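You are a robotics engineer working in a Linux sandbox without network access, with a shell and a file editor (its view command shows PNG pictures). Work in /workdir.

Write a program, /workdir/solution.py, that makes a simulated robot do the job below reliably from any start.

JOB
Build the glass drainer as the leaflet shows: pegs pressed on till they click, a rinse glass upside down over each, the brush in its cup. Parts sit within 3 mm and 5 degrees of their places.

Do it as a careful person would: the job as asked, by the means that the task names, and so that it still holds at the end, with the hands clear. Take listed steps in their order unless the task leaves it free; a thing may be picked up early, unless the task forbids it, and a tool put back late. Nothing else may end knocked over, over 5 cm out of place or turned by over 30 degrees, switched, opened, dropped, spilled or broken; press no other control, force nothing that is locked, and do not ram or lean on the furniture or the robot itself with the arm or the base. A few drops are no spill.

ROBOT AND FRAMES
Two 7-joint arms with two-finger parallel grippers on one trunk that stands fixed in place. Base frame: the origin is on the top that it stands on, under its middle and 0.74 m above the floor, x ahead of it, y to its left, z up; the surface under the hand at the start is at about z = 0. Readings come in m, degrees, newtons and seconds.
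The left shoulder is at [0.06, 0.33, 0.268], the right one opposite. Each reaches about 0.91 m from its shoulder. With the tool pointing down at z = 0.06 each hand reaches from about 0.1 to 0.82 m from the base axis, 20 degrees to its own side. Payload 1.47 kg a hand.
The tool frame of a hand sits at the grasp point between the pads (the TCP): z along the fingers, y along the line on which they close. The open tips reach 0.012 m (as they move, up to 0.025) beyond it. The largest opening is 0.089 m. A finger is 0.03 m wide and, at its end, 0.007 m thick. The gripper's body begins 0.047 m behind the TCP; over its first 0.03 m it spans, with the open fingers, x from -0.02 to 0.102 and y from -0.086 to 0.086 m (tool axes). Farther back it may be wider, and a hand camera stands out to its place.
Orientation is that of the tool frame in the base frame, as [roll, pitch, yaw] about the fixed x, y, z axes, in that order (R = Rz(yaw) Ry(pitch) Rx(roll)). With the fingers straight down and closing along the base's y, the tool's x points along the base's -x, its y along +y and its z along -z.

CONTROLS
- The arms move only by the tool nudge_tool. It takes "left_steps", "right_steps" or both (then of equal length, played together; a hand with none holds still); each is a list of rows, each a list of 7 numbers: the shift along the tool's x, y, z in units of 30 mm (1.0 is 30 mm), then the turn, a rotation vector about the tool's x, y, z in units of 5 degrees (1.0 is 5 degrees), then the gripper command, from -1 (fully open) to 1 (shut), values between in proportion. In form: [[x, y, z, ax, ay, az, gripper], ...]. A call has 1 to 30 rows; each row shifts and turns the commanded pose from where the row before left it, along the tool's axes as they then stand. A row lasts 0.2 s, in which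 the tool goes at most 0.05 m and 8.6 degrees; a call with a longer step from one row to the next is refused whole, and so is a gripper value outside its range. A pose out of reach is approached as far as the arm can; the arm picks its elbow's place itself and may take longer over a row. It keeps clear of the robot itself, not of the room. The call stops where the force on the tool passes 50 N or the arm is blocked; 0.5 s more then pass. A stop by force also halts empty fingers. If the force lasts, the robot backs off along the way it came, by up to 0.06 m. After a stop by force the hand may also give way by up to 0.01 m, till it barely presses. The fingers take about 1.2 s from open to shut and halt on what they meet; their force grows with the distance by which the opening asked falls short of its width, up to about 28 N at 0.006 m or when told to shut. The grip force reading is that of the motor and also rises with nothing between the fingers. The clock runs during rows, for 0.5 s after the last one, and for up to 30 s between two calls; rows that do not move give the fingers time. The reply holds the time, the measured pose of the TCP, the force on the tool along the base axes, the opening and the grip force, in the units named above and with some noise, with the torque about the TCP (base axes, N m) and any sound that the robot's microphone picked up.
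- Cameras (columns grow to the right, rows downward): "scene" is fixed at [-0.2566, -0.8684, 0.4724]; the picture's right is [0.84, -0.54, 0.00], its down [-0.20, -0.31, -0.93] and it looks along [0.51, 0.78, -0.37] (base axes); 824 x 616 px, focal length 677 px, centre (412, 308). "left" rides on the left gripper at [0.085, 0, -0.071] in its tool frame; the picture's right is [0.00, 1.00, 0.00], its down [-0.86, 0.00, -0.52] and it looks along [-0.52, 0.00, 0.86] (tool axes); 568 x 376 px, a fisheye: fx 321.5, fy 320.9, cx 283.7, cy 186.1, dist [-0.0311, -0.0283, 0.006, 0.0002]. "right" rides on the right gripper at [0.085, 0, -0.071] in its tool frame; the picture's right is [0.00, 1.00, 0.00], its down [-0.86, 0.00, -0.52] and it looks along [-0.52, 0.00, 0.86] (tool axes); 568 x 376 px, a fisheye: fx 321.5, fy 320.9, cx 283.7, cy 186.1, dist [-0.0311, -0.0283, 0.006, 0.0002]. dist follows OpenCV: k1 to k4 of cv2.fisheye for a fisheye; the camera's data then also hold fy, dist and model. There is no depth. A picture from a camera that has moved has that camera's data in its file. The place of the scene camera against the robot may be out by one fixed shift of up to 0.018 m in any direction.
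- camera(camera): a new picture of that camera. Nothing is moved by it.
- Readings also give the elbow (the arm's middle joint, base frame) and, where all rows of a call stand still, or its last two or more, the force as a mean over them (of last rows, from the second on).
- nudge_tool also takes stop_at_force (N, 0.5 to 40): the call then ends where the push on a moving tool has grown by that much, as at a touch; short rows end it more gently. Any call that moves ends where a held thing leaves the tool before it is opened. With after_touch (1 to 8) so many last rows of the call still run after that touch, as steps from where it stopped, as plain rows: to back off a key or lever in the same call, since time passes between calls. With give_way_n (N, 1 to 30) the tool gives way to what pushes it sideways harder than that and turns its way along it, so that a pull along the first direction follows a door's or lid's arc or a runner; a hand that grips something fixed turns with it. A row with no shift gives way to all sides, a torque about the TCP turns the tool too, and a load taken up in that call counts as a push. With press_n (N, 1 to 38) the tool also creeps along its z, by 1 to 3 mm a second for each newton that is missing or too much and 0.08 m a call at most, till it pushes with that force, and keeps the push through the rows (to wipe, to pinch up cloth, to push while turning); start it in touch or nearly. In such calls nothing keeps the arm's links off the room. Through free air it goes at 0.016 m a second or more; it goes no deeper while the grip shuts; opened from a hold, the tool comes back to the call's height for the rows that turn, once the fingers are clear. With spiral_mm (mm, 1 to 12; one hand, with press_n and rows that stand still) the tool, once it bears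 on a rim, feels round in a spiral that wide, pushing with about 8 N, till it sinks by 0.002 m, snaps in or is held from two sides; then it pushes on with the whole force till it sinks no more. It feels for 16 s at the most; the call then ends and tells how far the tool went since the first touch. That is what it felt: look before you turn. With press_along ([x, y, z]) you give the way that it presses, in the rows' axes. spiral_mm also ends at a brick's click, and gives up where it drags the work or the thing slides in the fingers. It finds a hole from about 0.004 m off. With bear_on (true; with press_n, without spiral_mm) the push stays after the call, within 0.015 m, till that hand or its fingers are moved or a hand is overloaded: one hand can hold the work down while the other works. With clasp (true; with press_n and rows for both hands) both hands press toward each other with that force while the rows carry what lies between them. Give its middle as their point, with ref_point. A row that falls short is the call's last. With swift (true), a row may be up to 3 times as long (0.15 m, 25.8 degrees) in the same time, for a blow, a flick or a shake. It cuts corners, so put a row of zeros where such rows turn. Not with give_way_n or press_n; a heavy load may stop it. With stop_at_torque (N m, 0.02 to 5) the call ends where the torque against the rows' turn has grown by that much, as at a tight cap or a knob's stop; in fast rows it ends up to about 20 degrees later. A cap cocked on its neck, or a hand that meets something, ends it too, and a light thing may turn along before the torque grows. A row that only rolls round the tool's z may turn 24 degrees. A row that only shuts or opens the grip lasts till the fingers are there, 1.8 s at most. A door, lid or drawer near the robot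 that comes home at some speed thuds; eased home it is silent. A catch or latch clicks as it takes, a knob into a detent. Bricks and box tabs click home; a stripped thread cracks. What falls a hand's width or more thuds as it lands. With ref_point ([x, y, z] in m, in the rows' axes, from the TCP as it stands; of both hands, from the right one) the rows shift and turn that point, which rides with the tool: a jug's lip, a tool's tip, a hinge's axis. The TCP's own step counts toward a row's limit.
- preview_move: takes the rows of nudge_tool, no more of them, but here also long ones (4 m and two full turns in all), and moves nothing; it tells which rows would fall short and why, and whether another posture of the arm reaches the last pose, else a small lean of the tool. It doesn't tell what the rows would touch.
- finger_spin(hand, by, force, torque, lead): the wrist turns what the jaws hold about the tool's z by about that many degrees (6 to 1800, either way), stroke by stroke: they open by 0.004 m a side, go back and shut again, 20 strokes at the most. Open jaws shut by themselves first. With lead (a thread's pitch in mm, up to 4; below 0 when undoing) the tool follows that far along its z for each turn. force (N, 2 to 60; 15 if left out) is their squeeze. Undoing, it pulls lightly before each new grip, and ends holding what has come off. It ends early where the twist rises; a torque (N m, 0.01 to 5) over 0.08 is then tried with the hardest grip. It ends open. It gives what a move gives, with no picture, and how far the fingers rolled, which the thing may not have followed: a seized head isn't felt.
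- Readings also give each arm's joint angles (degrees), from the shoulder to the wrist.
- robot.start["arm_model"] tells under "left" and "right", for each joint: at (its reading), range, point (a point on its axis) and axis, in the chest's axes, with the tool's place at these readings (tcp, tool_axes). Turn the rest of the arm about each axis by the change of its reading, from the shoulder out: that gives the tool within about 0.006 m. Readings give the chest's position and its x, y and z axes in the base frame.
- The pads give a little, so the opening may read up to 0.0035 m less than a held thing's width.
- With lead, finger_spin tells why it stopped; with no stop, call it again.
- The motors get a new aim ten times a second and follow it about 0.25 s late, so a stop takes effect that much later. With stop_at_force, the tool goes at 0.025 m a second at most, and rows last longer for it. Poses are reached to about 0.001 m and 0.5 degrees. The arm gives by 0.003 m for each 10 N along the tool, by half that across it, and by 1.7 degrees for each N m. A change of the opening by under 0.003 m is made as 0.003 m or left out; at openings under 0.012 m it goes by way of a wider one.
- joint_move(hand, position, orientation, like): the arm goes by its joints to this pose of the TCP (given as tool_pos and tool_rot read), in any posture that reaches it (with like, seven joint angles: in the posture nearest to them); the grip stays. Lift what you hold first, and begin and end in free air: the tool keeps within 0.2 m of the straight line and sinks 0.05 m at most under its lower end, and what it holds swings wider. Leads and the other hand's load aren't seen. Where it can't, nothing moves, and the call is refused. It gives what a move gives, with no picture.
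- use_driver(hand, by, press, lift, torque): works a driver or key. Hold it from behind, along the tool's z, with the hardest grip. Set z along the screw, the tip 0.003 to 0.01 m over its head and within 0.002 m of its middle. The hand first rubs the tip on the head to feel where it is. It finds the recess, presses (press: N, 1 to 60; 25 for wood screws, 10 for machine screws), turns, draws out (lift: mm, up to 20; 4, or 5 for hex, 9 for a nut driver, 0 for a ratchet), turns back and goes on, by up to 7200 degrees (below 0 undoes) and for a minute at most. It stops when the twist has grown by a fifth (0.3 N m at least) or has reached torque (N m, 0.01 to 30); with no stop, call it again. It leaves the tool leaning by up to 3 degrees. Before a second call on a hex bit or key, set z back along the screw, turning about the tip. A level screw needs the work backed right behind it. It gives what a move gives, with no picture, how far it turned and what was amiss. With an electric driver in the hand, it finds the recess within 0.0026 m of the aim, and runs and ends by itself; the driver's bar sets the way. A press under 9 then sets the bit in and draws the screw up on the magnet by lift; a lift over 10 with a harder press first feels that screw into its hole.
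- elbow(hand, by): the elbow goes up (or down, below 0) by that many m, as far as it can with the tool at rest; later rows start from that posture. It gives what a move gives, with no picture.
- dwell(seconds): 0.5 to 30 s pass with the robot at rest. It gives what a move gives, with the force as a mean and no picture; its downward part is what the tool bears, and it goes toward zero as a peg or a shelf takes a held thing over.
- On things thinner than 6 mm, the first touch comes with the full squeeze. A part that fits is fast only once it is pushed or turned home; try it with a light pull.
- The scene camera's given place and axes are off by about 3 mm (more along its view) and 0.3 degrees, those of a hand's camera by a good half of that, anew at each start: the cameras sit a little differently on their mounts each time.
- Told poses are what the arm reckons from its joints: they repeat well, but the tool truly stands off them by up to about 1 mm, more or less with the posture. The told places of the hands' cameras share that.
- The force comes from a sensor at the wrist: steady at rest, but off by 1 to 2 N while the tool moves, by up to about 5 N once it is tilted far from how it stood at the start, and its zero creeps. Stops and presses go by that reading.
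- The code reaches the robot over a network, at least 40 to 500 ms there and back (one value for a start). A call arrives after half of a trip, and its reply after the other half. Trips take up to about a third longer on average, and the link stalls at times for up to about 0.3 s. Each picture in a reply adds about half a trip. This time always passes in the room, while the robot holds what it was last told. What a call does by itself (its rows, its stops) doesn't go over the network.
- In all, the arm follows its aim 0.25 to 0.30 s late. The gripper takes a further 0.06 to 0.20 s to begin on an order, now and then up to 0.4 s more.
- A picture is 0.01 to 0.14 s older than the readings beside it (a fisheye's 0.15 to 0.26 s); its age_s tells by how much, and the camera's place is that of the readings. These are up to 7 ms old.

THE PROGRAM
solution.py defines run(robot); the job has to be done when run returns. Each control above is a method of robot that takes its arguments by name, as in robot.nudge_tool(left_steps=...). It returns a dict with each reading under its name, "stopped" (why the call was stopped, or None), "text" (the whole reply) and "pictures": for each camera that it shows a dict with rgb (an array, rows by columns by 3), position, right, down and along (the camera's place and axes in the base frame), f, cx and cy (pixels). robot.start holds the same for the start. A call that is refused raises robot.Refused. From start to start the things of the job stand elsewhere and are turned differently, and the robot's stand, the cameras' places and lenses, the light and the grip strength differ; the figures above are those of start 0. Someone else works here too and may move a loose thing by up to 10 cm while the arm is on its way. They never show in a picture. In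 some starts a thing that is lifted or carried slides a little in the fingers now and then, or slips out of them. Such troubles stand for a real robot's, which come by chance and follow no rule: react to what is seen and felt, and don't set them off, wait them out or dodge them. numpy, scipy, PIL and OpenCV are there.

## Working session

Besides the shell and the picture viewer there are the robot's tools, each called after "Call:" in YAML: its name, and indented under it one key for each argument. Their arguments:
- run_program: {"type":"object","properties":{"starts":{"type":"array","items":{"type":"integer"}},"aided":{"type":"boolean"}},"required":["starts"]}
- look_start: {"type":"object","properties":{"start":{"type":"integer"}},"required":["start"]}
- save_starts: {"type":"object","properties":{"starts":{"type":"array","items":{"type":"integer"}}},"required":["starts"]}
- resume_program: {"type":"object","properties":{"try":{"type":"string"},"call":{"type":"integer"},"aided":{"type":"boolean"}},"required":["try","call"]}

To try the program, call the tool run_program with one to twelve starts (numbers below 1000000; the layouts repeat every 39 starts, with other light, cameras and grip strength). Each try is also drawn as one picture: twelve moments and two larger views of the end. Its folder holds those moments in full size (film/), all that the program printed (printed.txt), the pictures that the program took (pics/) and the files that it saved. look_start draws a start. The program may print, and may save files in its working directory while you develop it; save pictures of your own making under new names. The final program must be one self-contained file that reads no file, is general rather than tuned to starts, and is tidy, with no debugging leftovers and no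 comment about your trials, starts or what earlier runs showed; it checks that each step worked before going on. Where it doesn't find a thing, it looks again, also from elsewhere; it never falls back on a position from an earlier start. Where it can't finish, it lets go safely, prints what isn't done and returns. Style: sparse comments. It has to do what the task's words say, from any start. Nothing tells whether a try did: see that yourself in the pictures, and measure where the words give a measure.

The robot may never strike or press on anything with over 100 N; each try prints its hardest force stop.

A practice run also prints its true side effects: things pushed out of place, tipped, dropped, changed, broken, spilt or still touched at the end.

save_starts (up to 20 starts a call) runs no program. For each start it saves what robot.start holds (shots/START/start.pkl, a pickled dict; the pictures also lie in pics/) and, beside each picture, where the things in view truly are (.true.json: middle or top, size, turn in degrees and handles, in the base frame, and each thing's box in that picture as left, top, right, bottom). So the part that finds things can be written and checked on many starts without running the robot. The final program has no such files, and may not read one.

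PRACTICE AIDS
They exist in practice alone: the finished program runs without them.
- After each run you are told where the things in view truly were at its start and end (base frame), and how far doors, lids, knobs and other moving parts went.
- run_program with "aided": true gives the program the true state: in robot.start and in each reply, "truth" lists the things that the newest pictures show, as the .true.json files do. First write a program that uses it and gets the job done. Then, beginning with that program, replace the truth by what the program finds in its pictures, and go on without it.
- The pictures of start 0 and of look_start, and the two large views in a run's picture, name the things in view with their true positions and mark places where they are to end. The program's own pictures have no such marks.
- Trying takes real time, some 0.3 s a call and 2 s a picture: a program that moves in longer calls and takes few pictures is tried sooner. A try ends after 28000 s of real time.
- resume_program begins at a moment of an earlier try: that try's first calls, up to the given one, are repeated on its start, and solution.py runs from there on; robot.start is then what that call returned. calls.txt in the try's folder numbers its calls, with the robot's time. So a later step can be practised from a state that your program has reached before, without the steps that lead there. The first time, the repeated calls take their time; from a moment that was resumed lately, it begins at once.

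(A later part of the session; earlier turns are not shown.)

View /workdir/view/fl.png

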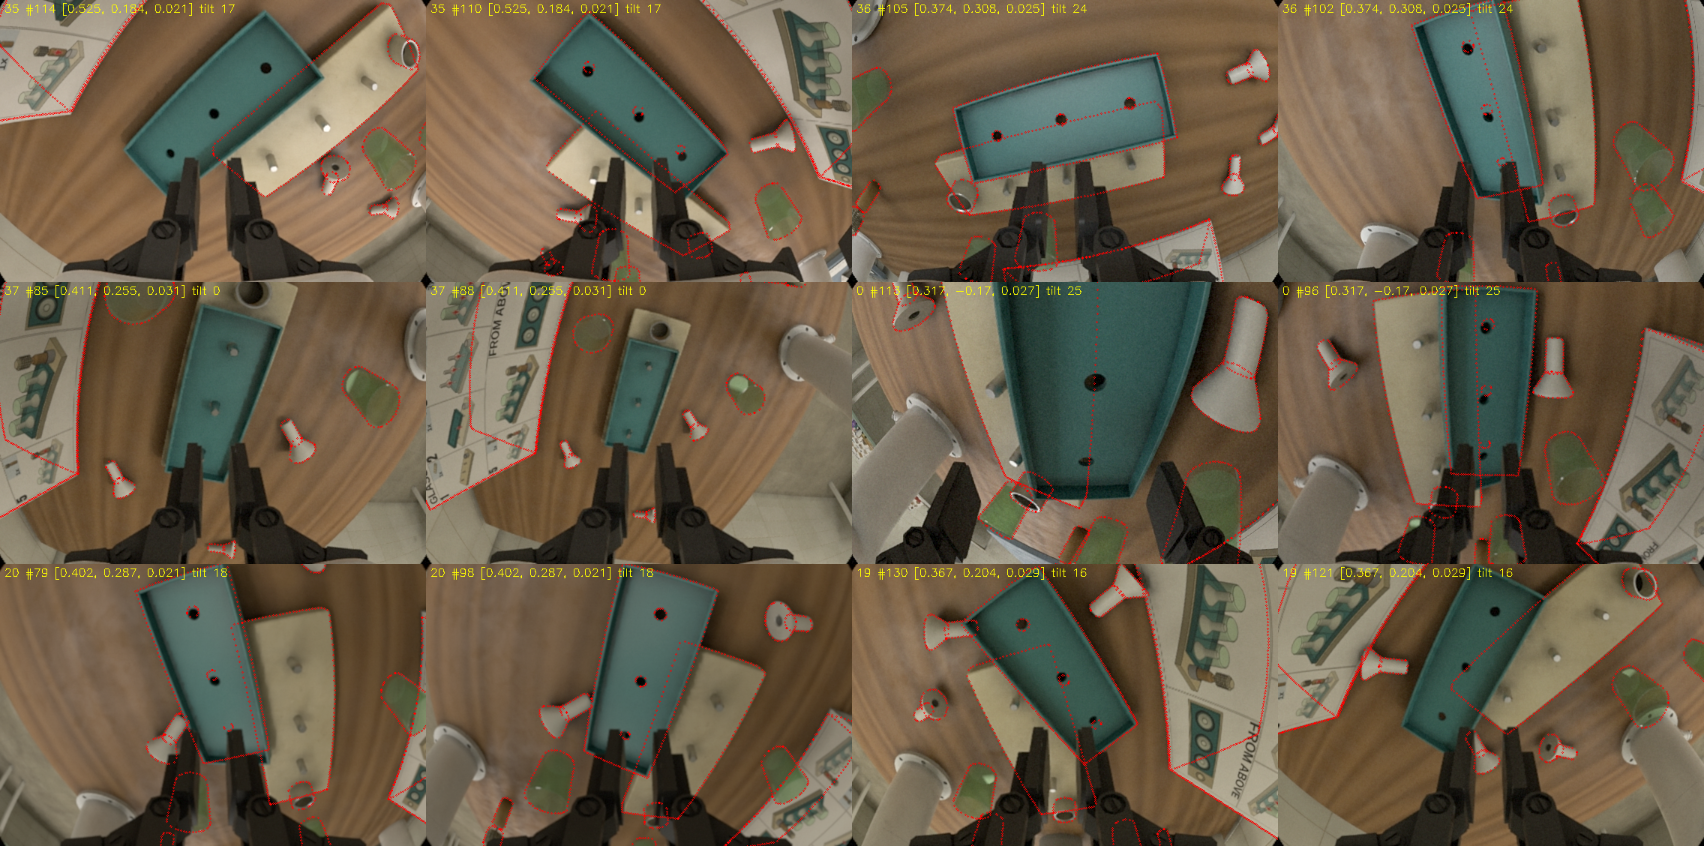

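```bash
cd /workdir && wc -l src/*.py && cat src/10_math.py src/20_kin.py src/30_parts.py
```

```text
    92 src/10_math.py
    95 src/20_kin.py
   224 src/30_parts.py
   145 src/40_space.py
   152 src/50_plan.py
   191 src/55_ways.py
   221 src/60_view.py
   184 src/65_body.py
   354 src/70_fit.py
   183 src/75_sight.py
   257 src/80_job.py
  2098 total
import itertools
from contextlib import suppress

import cv2
import numpy as np
from scipy.spatial import ConvexHull
from scipy.spatial.transform import Rotation

X, Y, Z = np.eye(3)
HANDS = ("left", "right")
rad, deg, norm = np.radians, np.degrees, np.linalg.norm


# ---------------------------------------------------------------- poses

def other(hand):
    return "right" if hand == "left" else "left"


def unit(v):
    return v / (norm(v, axis=-1, keepdims=True) + 1e-12)


def wrap(a):
    return (a + np.pi) % (2 * np.pi) - np.pi


def rot(axis, angle):
    """Rotation matrices about base axis 0, 1 or 2, for any array of angles."""
    c, s = np.cos(angle), np.sin(angle)
    i, j = (axis + 1) % 3, (axis + 2) % 3
    R = np.zeros(np.shape(angle) + (3, 3))
    R[..., axis, axis] = 1
    R[..., i, i] = R[..., j, j] = c
    R[..., i, j], R[..., j, i] = -s, s
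    return R


def pose(p=(0, 0, 0), R=np.eye(3)):
    T = np.zeros(np.broadcast_shapes(np.shape(p)[:-1], np.shape(R)[:-2]) + (4, 4))
    T[..., :3, :3], T[..., :3, 3], T[..., 3, 3] = R, p, 1
    return T


def turn(axis, degrees):
    return pose(R=rot(axis, rad(degrees)))


def spin(rotvec):
    return pose(R=Rotation.from_rotvec(rotvec).as_matrix())


def inv(T):
    return np.linalg.inv(T)


def apply(T, points):
    return np.asarray(points) @ T[:3, :3].T + T[:3, 3]


def rotvec(T):
    return Rotation.from_matrix(T[..., :3, :3]).as_rotvec()


def gap(A, B):
    """Distance and angle (degrees) between two poses."""
    return norm(A[:3, 3] - B[:3, 3]), deg(norm(rotvec(inv(A) @ B)))


def between(A, B, t):
    return pose(A[:3, 3] + t * (B[:3, 3] - A[:3, 3]), (A @ spin(t * rotvec(inv(A) @ B)))[:3, :3])


def heading(v):
    return deg(np.arctan2(v[1], v[0]))


def lean(T):
    """Degrees between a pose's z axis and the vertical."""
    return deg(np.arccos(np.clip(T[2, 2], -1, 1)))


def swing(a, b):
    """The least turn that takes direction a to direction b."""
    axis = np.cross(a, b)
    if norm(axis) < 1e-9:
        axis = np.cross(a, X if abs(a[0]) < 0.9 else Y)
    return spin(unit(axis) * np.arccos(np.clip(unit(a) @ unit(b), -1, 1)))


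DOWN = turn(0, 180)


# ---------------------------------------------------------------- arm kinematics

SHOULDER = {"left": np.array([0.06, 0.33, 0.268]), "right": np.array([0.06, -0.33, 0.268])}
LINK_SHIFT = np.array([(0, 0, 0), (0, 0, 0), (0, -0.293, 0), (0.0525, 0, 0),
                       (0.0775, -0.3425, 0), (0, 0, 0), (0.076, 0.097, 0)])
LINK_TWIST = rot(0, rad([0, -90, 90, 90, 90, 90, -90]))
TOOL_LENGTH = 0.1498
JOINT_SIGN = {"left": np.array([-1, 1, -1, -1, -1, 1, -1]), "right": np.array([1, 1, 1, -1, 1, 1, 1])}
JOINT_ZERO = np.array([0, 0, 0, 180, 0, 0, 0])
Q_MIN = rad([-175, -116, -175, -1, -175, -95, -175])
Q_MAX = rad([175, 118, 175, 157, 175, 178, 175])


def from_reading(hand, angles):
    return rad(JOINT_SIGN[hand] * np.array(angles) + JOINT_ZERO)


def to_reading(hand, q):
    return (deg(q) - JOINT_ZERO) * JOINT_SIGN[hand]


def link_poses(hand, q):
    """Poses (..., 7, 4, 4) of six links and the tool."""
    steps = pose(LINK_SHIFT, LINK_TWIST @ rot(2, q))
    steps[..., 0, :3, 3] = SHOULDER[hand]
    for i in range(1, 7):
        steps[..., i, :, :] = steps[..., i - 1, :, :] @ steps[..., i, :, :]
    steps[..., 6, :3, 3] += TOOL_LENGTH * steps[..., 6, :3, 2]
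    return steps


def tool_pose(hand, q):
    return link_poses(hand, q)[..., 6, :, :]


def wrist_out(q):
    """How far the wrist stands from the first joint's axis; below 0 behind it."""
    out = 0.0525 + 0.0775 * np.cos(q[..., 3]) + 0.3425 * np.sin(q[..., 3])
    up = 0.293 + 0.0775 * np.sin(q[..., 3]) - 0.3425 * np.cos(q[..., 3])
    return out * np.cos(q[..., 2]) * np.cos(q[..., 1]) + up * np.sin(q[..., 1])


def jacobian(links):
    axes, points = links[..., :3, 2], links[..., :3, 3]
    return np.concatenate([np.cross(axes, points[..., 6:, :] - points), axes], -1).swapaxes(-1, -2)


def postures(hand, T, step=4.0, margin=8.0):
    """All postures for the tool poses T (n, 4, 4), swept over the last joint: (pose index, joints)."""
    q7 = rad(np.arange(-174, 175, step))
    R6 = T[:, None, :3, :3] @ (rot(2, -q7) @ LINK_TWIST[6].T)
    span = (T[:, :3, 3] - TOOL_LENGTH * T[:, :3, 2] - SHOULDER[hand])[:, None] - R6 @ LINK_SHIFT[6]
    up, out, drop, fore = 0.293, 0.0525, 0.0775, 0.3425
    a, b = 2 * (out * drop - up * fore), 2 * (out * fore + up * drop)
    cos = ((span ** 2).sum(-1) - up ** 2 - out ** 2 - drop ** 2 - fore ** 2) / np.hypot(a, b)
    q4 = np.arctan2(b, a) - np.arccos(np.clip(cos, -1, 1))
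    side = drop + out * np.cos(q4) + up * np.sin(q4)
    along = fore + out * np.sin(q4) - up * np.cos(q4)
    local = np.einsum("nkij,nki->nkj", R6, span)
    n, k = np.nonzero((abs(cos) < 1) & (abs(local[..., 2]) < side))
    q4, side, along, local, R6, q7 = q4[n, k], side[n, k], along[n, k], local[n, k], R6[n, k], q7[k]
    found = []
    first = np.arcsin(local[:, 2] / side)
    for q5 in (first, wrap(np.pi - first)):
        q6 = wrap(np.arctan2(along, side * np.cos(q5)) - np.arctan2(local[:, 1], local[:, 0]))
        wrist = LINK_TWIST[3] @ rot(2, q4) @ LINK_TWIST[4] @ rot(2, q5) @ LINK_TWIST[5] @ rot(2, q6)
        R3 = R6 @ wrist.swapaxes(1, 2)
        q1, q3 = np.arctan2(R3[:, 1, 2], R3[:, 0, 2]), np.arctan2(R3[:, 2, 1], -R3[:, 2, 0])
        q2 = np.arccos(np.clip(R3[:, 2, 2], -1, 1))
        found.append(np.stack([q1, q2, q3, q4, q5, q6, q7], 1))
        found.append(np.stack([wrap(q1 + np.pi), -q2, wrap(q3 + np.pi), q4, q5, q6, q7], 1))
    q, n = np.concatenate(found), np.tile(n, 4)
    keep = within_limits(q, margin)
    return n[keep], q[keep]


def within_limits(q, margin):
    return ((q > Q_MIN + rad(margin)) & (q < Q_MAX - rad(margin))).all(-1)


def follow(hand, q, T):
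    """Postures (n, 7) near q that reach the poses T, and whether they do."""
    q = np.array(q)
    for _ in range(7):
        links = link_poses(hand, q)
        tool = links[:, 6]
        error = np.concatenate([T[..., :3, 3] - tool[:, :3, 3], rotvec(T @ inv(tool))], 1)
        if abs(error).max() < 2e-5:
            break
        J = jacobian(links)
        step = J.swapaxes(1, 2) @ np.linalg.solve(J @ J.swapaxes(1, 2) + 1e-5 * np.eye(6), error[..., None])
        q += np.clip(step[..., 0], -0.3, 0.3)
    return q, abs(error).max(1) < 3e-4


# ---------------------------------------------------------------- the kit (m; origins at the foot's middle)

BASE_TOP, PAN_FLOOR, PAN_X = 0.022, 0.0035, -0.022
PINS = (-0.092, -0.022, 0.048)
CUP_X, CUP_TOP = 0.1125, 0.048
PEG_TRAVEL = 0.014
LEAFLET = pose([0, -0.02, 0.1325]) @ turn(0, 60)


def box(x, y, z0, z1, bevel=0.0):
    corners = np.array(list(itertools.product((-1, 1), repeat=3)))
    halves = np.array([x, y, (z1 - z0) / 2]) - bevel * (1 - np.eye(3))
    return np.unique((corners * halves[:, None]).reshape(-1, 3), axis=0) + (z0 + z1) / 2 * Z


def lathe(*profile, x=0.0):
    a = np.linspace(0, 2 * np.pi, 32, endpoint=False)
    return np.concatenate([np.stack([x + r * np.cos(a), r * np.sin(a), z + 0 * a], 1) for z, r in profile])


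class Piece:
    """A convex piece of a thing as the cameras see it, or a hole in it."""

    def __init__(self, colour, points, hole=False):
        hull = ConvexHull(points)
        self.colour, self.points, self.hole = colour, points, hole
        self.centre = points.mean(0)
        self.radius = norm(points - self.centre, axis=1).max()
        self.planes = hull.equations
        face, corner = np.nonzero(hull.neighbors > np.arange(len(hull.neighbors))[:, None])
        self.faces = np.array([face, hull.neighbors[face, corner]])
        self.edges = points[[hull.simplices[face, (corner + i) % 3] for i in (1, 2)]]
        ends = np.cumsum(norm(self.edges[0] - self.edges[1], axis=1))
        a, b = self.edges[:, np.searchsorted(ends, np.linspace(0, ends[-1], 32))]
        share = np.resize([0, 0.5, 1, 0.25, 0, 1, 0.75], (32, 1))
        self.inner = self.centre + 0.86 * (a + share * (b - a) - self.centre)

    def outline(self, eye, spacing):
        """Points of the outline seen from the eye, and the way out at each."""
        facing = self.planes[:, :3] @ eye + self.planes[:, 3] > 0
        a, b = self.edges[:, facing[self.faces[0]] != facing[self.faces[1]]]
        lengths = norm(np.cross(b - a, unit(a - eye)), axis=1)
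        ends = np.cumsum(lengths)
        at = np.arange(0.5 * spacing, lengths.sum(), spacing)
        k = np.searchsorted(ends, at)
        points = b[k] + (a - b)[k] * ((ends[k] - at) / lengths[k])[:, None]
        out = unit(np.cross((b - a)[k], points - eye))
        return points, out * np.sign(((points - self.centre) * out).sum(1))[:, None] * (-1 if self.hole else 1)

    def met(self, eye, rays):
        """At what multiple of each ray from the eye the piece is met; infinite where it is missed."""
        at = np.full(len(rays), np.inf)
        near = norm(np.cross(unit(rays), self.centre - eye), axis=1) < self.radius
        slope = rays[near] @ self.planes[:, :3].T + 1e-12
        t = -(self.planes[:, :3] @ eye + self.planes[:, 3]) / slope
        enter, leave = np.where(slope < 0, t, 0).max(1), np.where(slope > 0, t, np.inf).min(1)
        at[near] = np.where(enter < leave, enter, np.inf)
        return at


SHAPES = {
    "base": [Piece("cream", box(0.136, 0.0483, 0.003, BASE_TOP, 0.0012)),
             Piece("pale", lathe((BASE_TOP, 0.0175), (CUP_TOP, 0.0175), x=CUP_X))],
    "pan": [Piece("teal", box(0.108, 0.0422, 0, 0.017))]
           + [Piece("teal", lathe((PAN_FLOOR - 0.0004, 0.0056), (PAN_FLOOR, 0.0056), x=x - PAN_X), hole=True) for x in PINS],
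    "peg": [Piece("pale", lathe((0, 0.02), (0.003, 0.0202), (0.021, 0.009))),
            Piece("pale", lathe((0.021, 0.0089), (0.052, 0.0086), (0.055, 0.007), (0.056, 0.005)))],
    "glass": [Piece("green", lathe((0, 0.022), (0.002, 0.0238), (0.0723, 0.0284)))],
    "brush": [Piece("pale", lathe((0.072, 0.012), (0.078, 0.016), (0.112, 0.016), (0.120, 0.010))),
              Piece("tan", lathe((0, 0.011), (0.004, 0.0125), (0.062, 0.0128)))],
    "leaflet": [Piece("solid", apply(LEAFLET, box(0.21, 0.153, -0.002, 0.002))),
                Piece("solid", box(0.21, 0.096, 0, 0.003))],
}

# Solids that the arms keep off: pose, half sizes, and the radius added round the z axis.
SOLIDS = {
    "base": [(pose([0, 0, 0.011]), (0.136, 0.048, 0.011), 0), (pose([CUP_X, 0, 0.03]), (0, 0, 0.018), 0.018)]
            + [(pose([x, 0, 0.03]), (0, 0, 0.018), 0.005) for x in PINS],
    "pan": [(pose([0, 0, -0.001]), (0.108, 0.042, 0), 0)]
           + [(pose([0, y, 0.0085]), (0.108, 0.001, 0.0085), 0) for y in (-0.041, 0.041)]
           + [(pose([x, 0, 0.0085]), (0.001, 0.042, 0.0085), 0) for x in (-0.107, 0.107)],
    "peg": [(pose([0, 0, 0.008]), (0, 0, 0.008), 0.0195), (pose([0, 0, 0.036]), (0, 0, 0.02), 0.009)],
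    "glass": [(pose([0, 0, 0.015]), (0, 0, 0.015), 0.0255), (pose([0, 0, 0.051]), (0, 0, 0.021), 0.0285)],
    "brush": [(pose([0, 0, 0.06]), (0, 0, 0.06), 0.016)],
    "leaflet": [(LEAFLET, (0.212, 0.155, 0.005), 0), (pose([0, 0.05, 0.08]), (0.21, 0.05, 0.08), 0),
                (pose([0, 0, 0.002]), (0.21, 0.096, 0.002), 0)],
    "trunk": [(pose([0, 0, 0.045]), (0, 0, 0.045), 0.052), (pose([-0.015, 0, 0.105]), (0.1, 0.035, 0.02), 0),
              (pose([-0.086, 0, 0.44]) @ turn(1, -14.3), (0, 0, 0.36), 0.026),
              (pose([-0.125, 0, 0.825]), (0.05, 0.04, 0.085), 0.055)],
    "pedestal": [(pose([0, 0, 0.08]), (0, 0, 0.08), 0.049), (pose([0, 0, 0.005]), (0, 0, 0.005), 0.064),
                 (pose([-0.07, 0, 0.035]), (0.04, 0.028, 0.022), 0)],
}

# Balls (x, y, z, radius) that stand for a thing while it is carried.
BALLS = {
    "pan": np.array([(x, y, 0.0085, 0.013) for x in np.linspace(-0.099, 0.099, 7) for y in (-0.033, 0, 0.033)]),
    "peg": np.array([(0, 0, 0.006, 0.02), (0, 0, 0.03, 0.011), (0, 0, 0.048, 0.011)]),
    "glass": np.array([(0, 0, 0.014, 0.027), (0, 0, 0.036, 0.028), (0, 0, 0.06, 0.031)]),
    "brush": np.array([(0, 0, z, 0.017) for z in np.linspace(0.008, 0.11, 6)]),
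}
MIDDLE = {"base": 0.009, "pan": 0.0085, "peg": 0.028, "glass": 0.036, "brush": 0.06, "leaflet": 0.13}

# The ways in which a thing can rest on the bench, as its lean in degrees.
RESTS = {"base": (0,), "leaflet": (0,), "pan": (0,), "peg": (102.5, 0), "glass": (0, 180, 86), "brush": (0, 88)}

# Where the parts go, in the base's frame and in the leaflet's order.
SEATS = {
    "pan": [pose([PAN_X, 0, BASE_TOP])],
    "peg": [pose([x, 0, BASE_TOP + PAN_FLOOR]) for x in PINS],
    "glass": [pose([x, 0, BASE_TOP + PAN_FLOOR + 0.072]) @ DOWN for x in PINS],
    "brush": [pose([CUP_X, 0, BASE_TOP])],
}
KIT = {"leaflet": 1, "base": 1, **{kind: len(seats) for kind, seats in SEATS.items()}}


def lowest(kind, T):
    return np.min([(T[..., 2, :3] @ piece.points.T).min(-1) for piece in SHAPES[kind]], 0) + T[..., 2, 3]


def resting(kind, tilt, xy=(0, 0), yaw=0.0):
    """Pose of a thing that rests on the bench with its middle over xy."""
    T = turn(2, yaw) @ turn(1, tilt) @ pose([0, 0, -MIDDLE[kind]])
    return pose([xy[0], xy[1], -lowest(kind, T) if tilt else MIDDLE[kind]]) @ T


class Thing:
    def __init__(self, kind, T):
        self.kind, self.T, self.seat, self.sure = kind, T, None, True

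    @property
    def middle(self):
        return apply(self.T, MIDDLE[self.kind] * Z)

    @property
    def rest(self):
        return min(RESTS[self.kind], key=lambda tilt: abs(tilt - lean(self.T)) * (0.4 if tilt % 180 else 1))

    @property
    def propped(self):
        """Whether it leans or lies on something other than the bench."""
        return abs(lean(self.T) - self.rest) > 1 or lowest(self.kind, self.T) > 0.004

    @property
    def has_heading(self):
        return self.kind in ("leaflet", "base", "pan") or 1 < lean(self.T) < 179


# ---------------------------------------------------------------- grips

FULL_OPENING = 0.089


def tip_reach(opening):
    """How far the fingertips stand beyond the TCP."""
    return np.sqrt(0.055 ** 2 - (opening / 2 - 0.009) ** 2) - 0.030


class Grip:
    """The tool's pose in a part's frame, the width held, the opening to come with and a cost."""

    def __init__(self, tips, width, opening, cost):
        self.T = tips @ pose(-tip_reach(width) * Z)
        self.width, self.opening, self.cost = width, opening, cost


def end_grips(at, facing, width, opening, tilts):
    """Grips along a round part's axis; a tilt above 0 lifts the hand camera."""
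    return [Grip(pose(at * Z) @ facing @ turn(1, -t), width, opening, abs(t) / 20) for t in tilts]


def side_grips(kind, tilt, at, height, width, opening, tilts, cost=0.0, rolls=(0,)):
    """Grips across a lying part, the fingers' lowest corner at this height over the bench."""
    T = resting(kind, tilt)
    x, _, axis = apply(T, at * Z)
    found = []
    for t, roll, yaw in itertools.product(tilts, rolls, (0, 180)):
        z = height + 0.0145 * abs(np.sin(rad(t))) + (opening / 2 + 0.006) * abs(np.sin(rad(roll)))
        place = x - 0.004 * np.sin(rad(t)), (axis - z) * np.tan(rad(roll)), z
        tips = pose(place) @ turn(0, roll) @ turn(1, t) @ turn(2, yaw) @ DOWN
        found.append(Grip(inv(T) @ tips, width, opening, cost + abs(t) / 60))
    return found


def long_grips(length, depth, offsets, opening, cost):
    """Grips from end to end of a lying part, the fingertips this deep below its axis."""
    return [Grip(pose([depth, y, length / 2]) @ turn(1, 90) @ turn(2, yaw), length, opening, cost)
            for y in offsets for yaw in (90, -90)]


def pan_grips():
    found = []
    for t, yaw in itertools.product((0, 15, -15, 30, -30), (0, 180)):
        lift = 0.0145 * abs(np.sin(rad(t)))
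        facing = turn(2, yaw) @ DOWN @ turn(1, -t)
        for x in (0, -0.03, 0.03):
            cost = abs(t) / 15 + abs(x) * 40
            found.append(Grip(pose([x, 0, 0.002 + lift]) @ facing, 0.084, FULL_OPENING, cost))
    return found


GRIPS = {
    ("pan", 0): pan_grips(),
    ("peg", 0): end_grips(0.026, DOWN, 0.017, 0.045, (0,)) + end_grips(0.032, DOWN, 0.017, 0.045, (15, -15, 25)),
    ("peg", 102.5): side_grips("peg", 102.5, 0.042, 0.0015, 0.017, 0.04, (35, 25, 15, 0, -15, 45, 55))
                    + side_grips("peg", 102.5, 0.04, 0.0005, 0.017, 0.03, (0, 15, -15), 2.5, (14, -14))
                    + side_grips("peg", 102.5, 0.002, 0.008, 0.04, 0.054, (0, 20, -20), 4, (0, 16, -16))
                    + [grip for at, cost in ((0.002, 4.5), (-0.007, 5.5), (0.011, 5.5))
                       for grip in side_grips("peg", 102.5, at, 0.015, 0.04, 0.05, (0,), cost)]
                    + long_grips(0.056, 0.005, (0, 0.011, -0.011), 0.068, 6),
    ("glass", 0): end_grips(0.048, DOWN, 0.056, 0.08, (0,)) + end_grips(0.053, DOWN, 0.056, 0.08, (15, -15, 30, -30)),
    ("glass", 180): end_grips(0.028, np.eye(4), 0.05, 0.074, (0,))
                    + end_grips(0.023, np.eye(4), 0.05, 0.074, (15, -15, 25, -25)),
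    ("glass", 86): side_grips("glass", 86, 0.056, 0.014, 0.056, 0.08, (0, 20, -20, 40, -40))
                   + side_grips("glass", 86, 0.02, 0.012, 0.051, 0.068, (0, 20, -20, 40, -40), 4)
                   + side_grips("glass", 86, 0.05, 0.021, 0.055, 0.067, (0,), 5)
                   + long_grips(0.072, 0.012, (0.013, -0.013), 0.086, 6),
    ("brush", 0): end_grips(0.088, DOWN, 0.032, 0.06, (0,)) + end_grips(0.092, DOWN, 0.032, 0.06, (15, -15, 30, -30, 45)),
    ("brush", 88): side_grips("brush", 88, 0.04, 0.003, 0.026, 0.05, (0, 20, -20))
                   + side_grips("brush", 88, 0.09, 0.004, 0.032, 0.05, (0, 20, -20), 4)
                   + side_grips("brush", 88, 0.045, 0.009, 0.026, 0.035, (0,), 5)
                   + side_grips("brush", 88, 0.095, 0.011, 0.032, 0.041, (0,), 5),
}
```

```bash
cd /workdir && cat src/80_job.py
```

```text
# ---------------------------------------------------------------- the job

PATIENCE = 12
AIMS = 0.002 * np.array([0 * X, X, -X, Y, -Y])


class Job:
    def __init__(self, robot):
        self.body = Body(robot)
        self.world, self.planner = self.body.world, Planner(self.body.world)
        self.sight, self.base_touched = Sight(self.body), False

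    def fits(self, hand, T, planned, opening, skip):
        """Whether a corrected pose is still near the planned one, with room for the hand."""
        distance, angle = gap(T, planned)
        return distance < 0.015 and angle < 12 and Space(self.world, hand, opening, skip=skip).hand_room(T[None])[0] > 0.001

    def clasp(self, hand, thing, G, width):
        body = self.body
        self.sight.touched()
        body.fingers(hand, 0.0)
        if abs(body.opening(hand) + 0.0015 - width) > 0.005:
            raise Mishap(f"the {hand} fingers did not close on the {thing.kind}")
        body.holds[hand] = Hold(thing, G, width)

    def take(self, way):
        body, thing, hand, grip = self.body, way.thing, way.hand, way.grip
        planned, back = thing.T, way.pick.hover[:3, 3] - way.pick.T[:3, 3]
        body.fingers(hand, grip.opening)
        body.travel(hand, way.pick.q_hover, way.pick.q)
        for start, end in ((1, 0.55), (0.55, 0)):
            self.sight.confirm(hand, thing)
            T = thing.T @ inv(planned) @ way.pick.T
            if not self.fits(hand, T, way.pick.T, grip.opening, [thing, *self.planner.under(thing.kind, thing.T)]):
                raise Mishap(f"the {thing.kind} cannot be taken as planned")
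            body.exits[hand] = pose(back) @ T
            if not end:
                self.world.things.remove(thing)
                body.loss = thing.middle
            body.move(hand, pose(start * back) @ T, pose(end * back) @ T, stop_at_force=6)
        self.clasp(hand, thing, grip.T, grip.width)
        lifted = move_balls(body.exits[hand][None], body.load(hand))[0]
        under_trunk = (FIXED.distance(lifted[:, :3]) - lifted[:, 3]).min() < 0.01
        body.move(hand, pose(0.015 * Z) @ T, pose(0.025 * Z) @ T if under_trunk else body.exits[hand])
        body.exits[hand] = None

    def height(self, hand, T):
        return self.body.pose(hand)[2, 3] - T[2, 3]

    def lower(self, hand, T):
        """Lowers a held part toward the tool pose T until it bears."""
        body = self.body
        body.exits[hand] = pose(self.height(hand, T) * Z) @ T
        self.sight.touched()
        body.move(hand, body.exits[hand])
        for height, pace, force in ((0.032, 0.01, 4), (0.004, 0.01, 4), (-0.004, 0.001, 3)):
            if body.slide(hand, pose(height * Z) @ T, pace=pace, stop_at_force=force):
                break

    def insert(self, hand, T, clicks):
        """Lowers a held part onto its seat and presses where it has to; returns whether it is home."""
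        body, snaps = self.body, self.body.snaps
        presses = [dict(press_n=30, spiral_mm=4), dict(press_n=38, spiral_mm=4)]
        if not clicks:
            presses = [dict(press_n=7), dict(press_n=8, spiral_mm=4)]
        self.lower(hand, T)
        if self.height(hand, T) > 0.032:
            raise Mishap("something is in the way on the base")
        for press in presses:
            if body.snaps == snaps if clicks else self.height(hand, T) > 0.003:
                rows = [np.eye(4)] * (3 if "spiral_mm" in press else 15)
                body.nudge(hand, rows, press_along=(-T[2, :3]).tolist(), **press)
        body.exits[hand][:2, 3] = body.pose(hand)[:2, 3]
        if clicks:
            return body.snaps > snaps or self.height(hand, T) < 0.001
        return self.height(hand, T) < 0.003

    def let_go(self, hand):
        hold, self.body.holds[hand] = self.body.holds[hand], None
        self.body.fingers(hand, release_opening(hold.width))

    def release(self, hand, T, seat=None):
        thing = self.body.holds[hand].thing
        thing.T, thing.seat = T, seat
        self.world.things.append(thing)
        self.let_go(hand)
        self.body.withdraw(hand)

    def set_down(self, hand, put, T):
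        """Sets a held part down on the bench by a reach that leaves it at the pose T."""
        body, hold = self.body, self.body.holds[hand]
        part = put.T @ inv(hold.G)
        body.travel(hand, put.q_hover, put.q)
        self.sight.finder.digest(self.sight.check_hold(hand))
        if not self.fits(hand, part @ hold.G, put.T, release_opening(hold.width), []):
            raise Mishap(f"the {hold.thing.kind} cannot be set down as planned")
        self.lower(hand, part @ hold.G)
        if self.height(hand, part @ hold.G) > 0.012 and not hold.bumped:
            hold.bumped = True
            body.fail(hand, f"met something under the {hold.thing.kind}")
        self.release(hand, T)
        body.loss = hold.thing.middle
        self.sight.snap(hand)

    def hand_over(self, giver, grip):
        body, taker, hold = self.body, other(giver), self.body.holds[giver]
        meetings = self.planner.meetings(hold.thing, giver, hold.G, hold.width, grip)
        if not meetings:
            raise Mishap("the hands find no place to meet")
        give, take = meetings[0]
        G = hold.G @ inv(give.T) @ take.T
        body.travel(giver, give.q)
        body.fingers(taker, grip.opening)
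        body.travel(taker, take.q_hover, take.q)
        self.sight.check_hold(giver)
        T = body.pose(giver) @ inv(hold.G) @ G
        distance, angle = gap(T, take.T)
        if distance > 0.015 or angle > 15:
            raise Mishap(f"the {hold.thing.kind} has slid too far to be handed over")
        body.exits[taker] = T @ inv(take.T) @ take.hover
        body.move(taker, body.exits[taker], T, stop_at_force=6)
        self.clasp(taker, hold.thing, G, grip.width)
        body.exits[taker], body.exits[giver] = None, give.hover
        self.let_go(giver)
        body.withdraw(giver)

    def seat(self, hand, seat):
        body, world, hold = self.body, self.world, self.body.holds[hand]
        thing, kind = hold.thing, hold.thing.kind
        puts = world.all("base") and self.planner.placings(thing, hand, hold.G, hold.width, seat, near=body.joints(hand))
        if not puts:
            raise Mishap(f"the {hand} hand cannot bring the {kind} to its place")
        put = puts[0]
        place = inv(world.base.T) @ put.T @ inv(hold.G)
        body.travel(hand, put.q_hover, put.q)
        self.base_touched = True
        for aim in AIMS:
            self.sight.check_base(self.sight.check_hold(hand))
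            T = world.base.T @ pose(aim) @ place @ hold.G
            if not self.fits(hand, T, put.T, release_opening(hold.width), self.planner.under(kind, world.base.T @ place)):
                raise Mishap(f"the {kind} cannot be put on as planned")
            if self.insert(hand, T, clicks=kind == "peg"):
                break
            body.withdraw(hand)
        else:
            raise Mishap(f"the {kind} did not go home")
        self.release(hand, world.base.T @ place, seat)
        body.loss = thing.middle
        self.sight.inspect(thing)
        self.base_touched = False

    def advance(self, kind, seat):
        """Brings one part to its seat, or one stop nearer to it."""
        if "base" in self.world.missing() or all(thing.seat is not None for thing in self.world.all(kind)):
            self.sight.search()
        for thing in list(self.world.things):
            if not thing.sure and thing in self.world.things:
                self.sight.study(thing)
        way = self.world.all("base") and self.planner.choose(kind, seat)
        if not way:
            self.world.refused.clear()
            self.world.things = [thing for thing in self.world.things if thing.kind != kind or thing.seat is not None]
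            raise Mishap(f"no {kind} was found that can be brought to the base")
        self.take(way)
        if way.stop:
            return self.set_down(way.hand, *way.stop)
        if way.second:
            self.hand_over(way.hand, way.second)
        self.seat(other(way.hand) if way.second else way.hand, seat)

    def put_away(self, hand):
        hold, near = self.body.holds[hand], self.body.joints(hand)
        stops = [stop for rest in RESTS[hold.thing.kind]
                 for stop in self.planner.stops(hold.thing, hand, hold.G, hold.width, rest, near=near, count=2)]
        if not stops:
            raise Mishap(f"there is no room to set the {hold.thing.kind} down")
        self.set_down(hand, *min(stops, key=lambda stop: stop[0].cost))

    def free_hands(self):
        body = self.body
        for hand in HANDS:
            if not body.holds[hand] and body.asked[hand] == 0:
                body.fingers(hand, release_opening(body.opening(hand)))
            body.withdraw(hand)
        for hand in HANDS:
            if body.holds[hand]:
                self.put_away(hand)

    def recover(self):
        body = self.body
        self.free_hands()
        self.sight.touched()
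        if body.loss is not None and self.world.missing():
            self.sight.look(body.loss * (1, 1, 0), 0.3)
        if self.world.all("base") and (self.base_touched or self.world.missing()):
            self.sight.inspect()
            self.base_touched = False
        if self.world.missing():
            self.sight.search(body.loss)

    def build(self):
        """Fills the seats in order; returns the last mishap if it has to give up."""
        failures, trouble, fewest = 0, None, len(self.world.open_seats())
        while (self.world.open_seats() or trouble) and failures < PATIENCE:
            try:
                if trouble:
                    self.recover()
                trouble = None
                for kind, seat in self.world.open_seats()[:1]:
                    self.advance(kind, seat)
                failures += 0.25
            except Mishap as mishap:
                failures, trouble = failures + 1, mishap
            if len(self.world.open_seats()) < fewest:
                failures, fewest = 0, len(self.world.open_seats())
                self.world.refused.clear()
        return trouble

    def let_down(self, hand):
        """Lowers a held part straight down until it bears, and leaves it there."""
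        body = self.body
        body.exits[hand] = T = body.pose(hand)
        body.slide(hand, pose(-T[2, 3] * Z) @ T, pace=0.015, stop_at_force=4)
        if body.holds[hand]:
            self.let_go(hand)
        body.withdraw(hand)

    def stand_clear(self):
        body = self.body
        for _ in range(3):
            with suppress(Mishap):
                self.free_hands()
        for hand in HANDS:
            with suppress(Mishap):
                if body.holds[hand]:
                    self.let_down(hand)
                parts = np.array([(*thing.middle, 0.06) for thing in self.world.assembly]).reshape(-1, 4)
                if ball_gaps(body.balls(hand), parts).min(initial=1) < 0.08:
                    body.park(hand, parts, parts)

    def work(self):
        try:
            self.sight.begin()
            trouble = self.build()
        finally:
            self.stand_clear()
        if self.world.open_seats():
            left = ", ".join(f"{kind} {KIT[kind] - seat}" for kind, seat in self.world.open_seats())
            print(f"Not done: {left} ({trouble or 'it would not stay in place'})")
        else:
            print(f"The drainer is built, but not checked: {trouble}" if trouble else "The drainer is built.")


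def run(robot):
    Job(robot).work()
```

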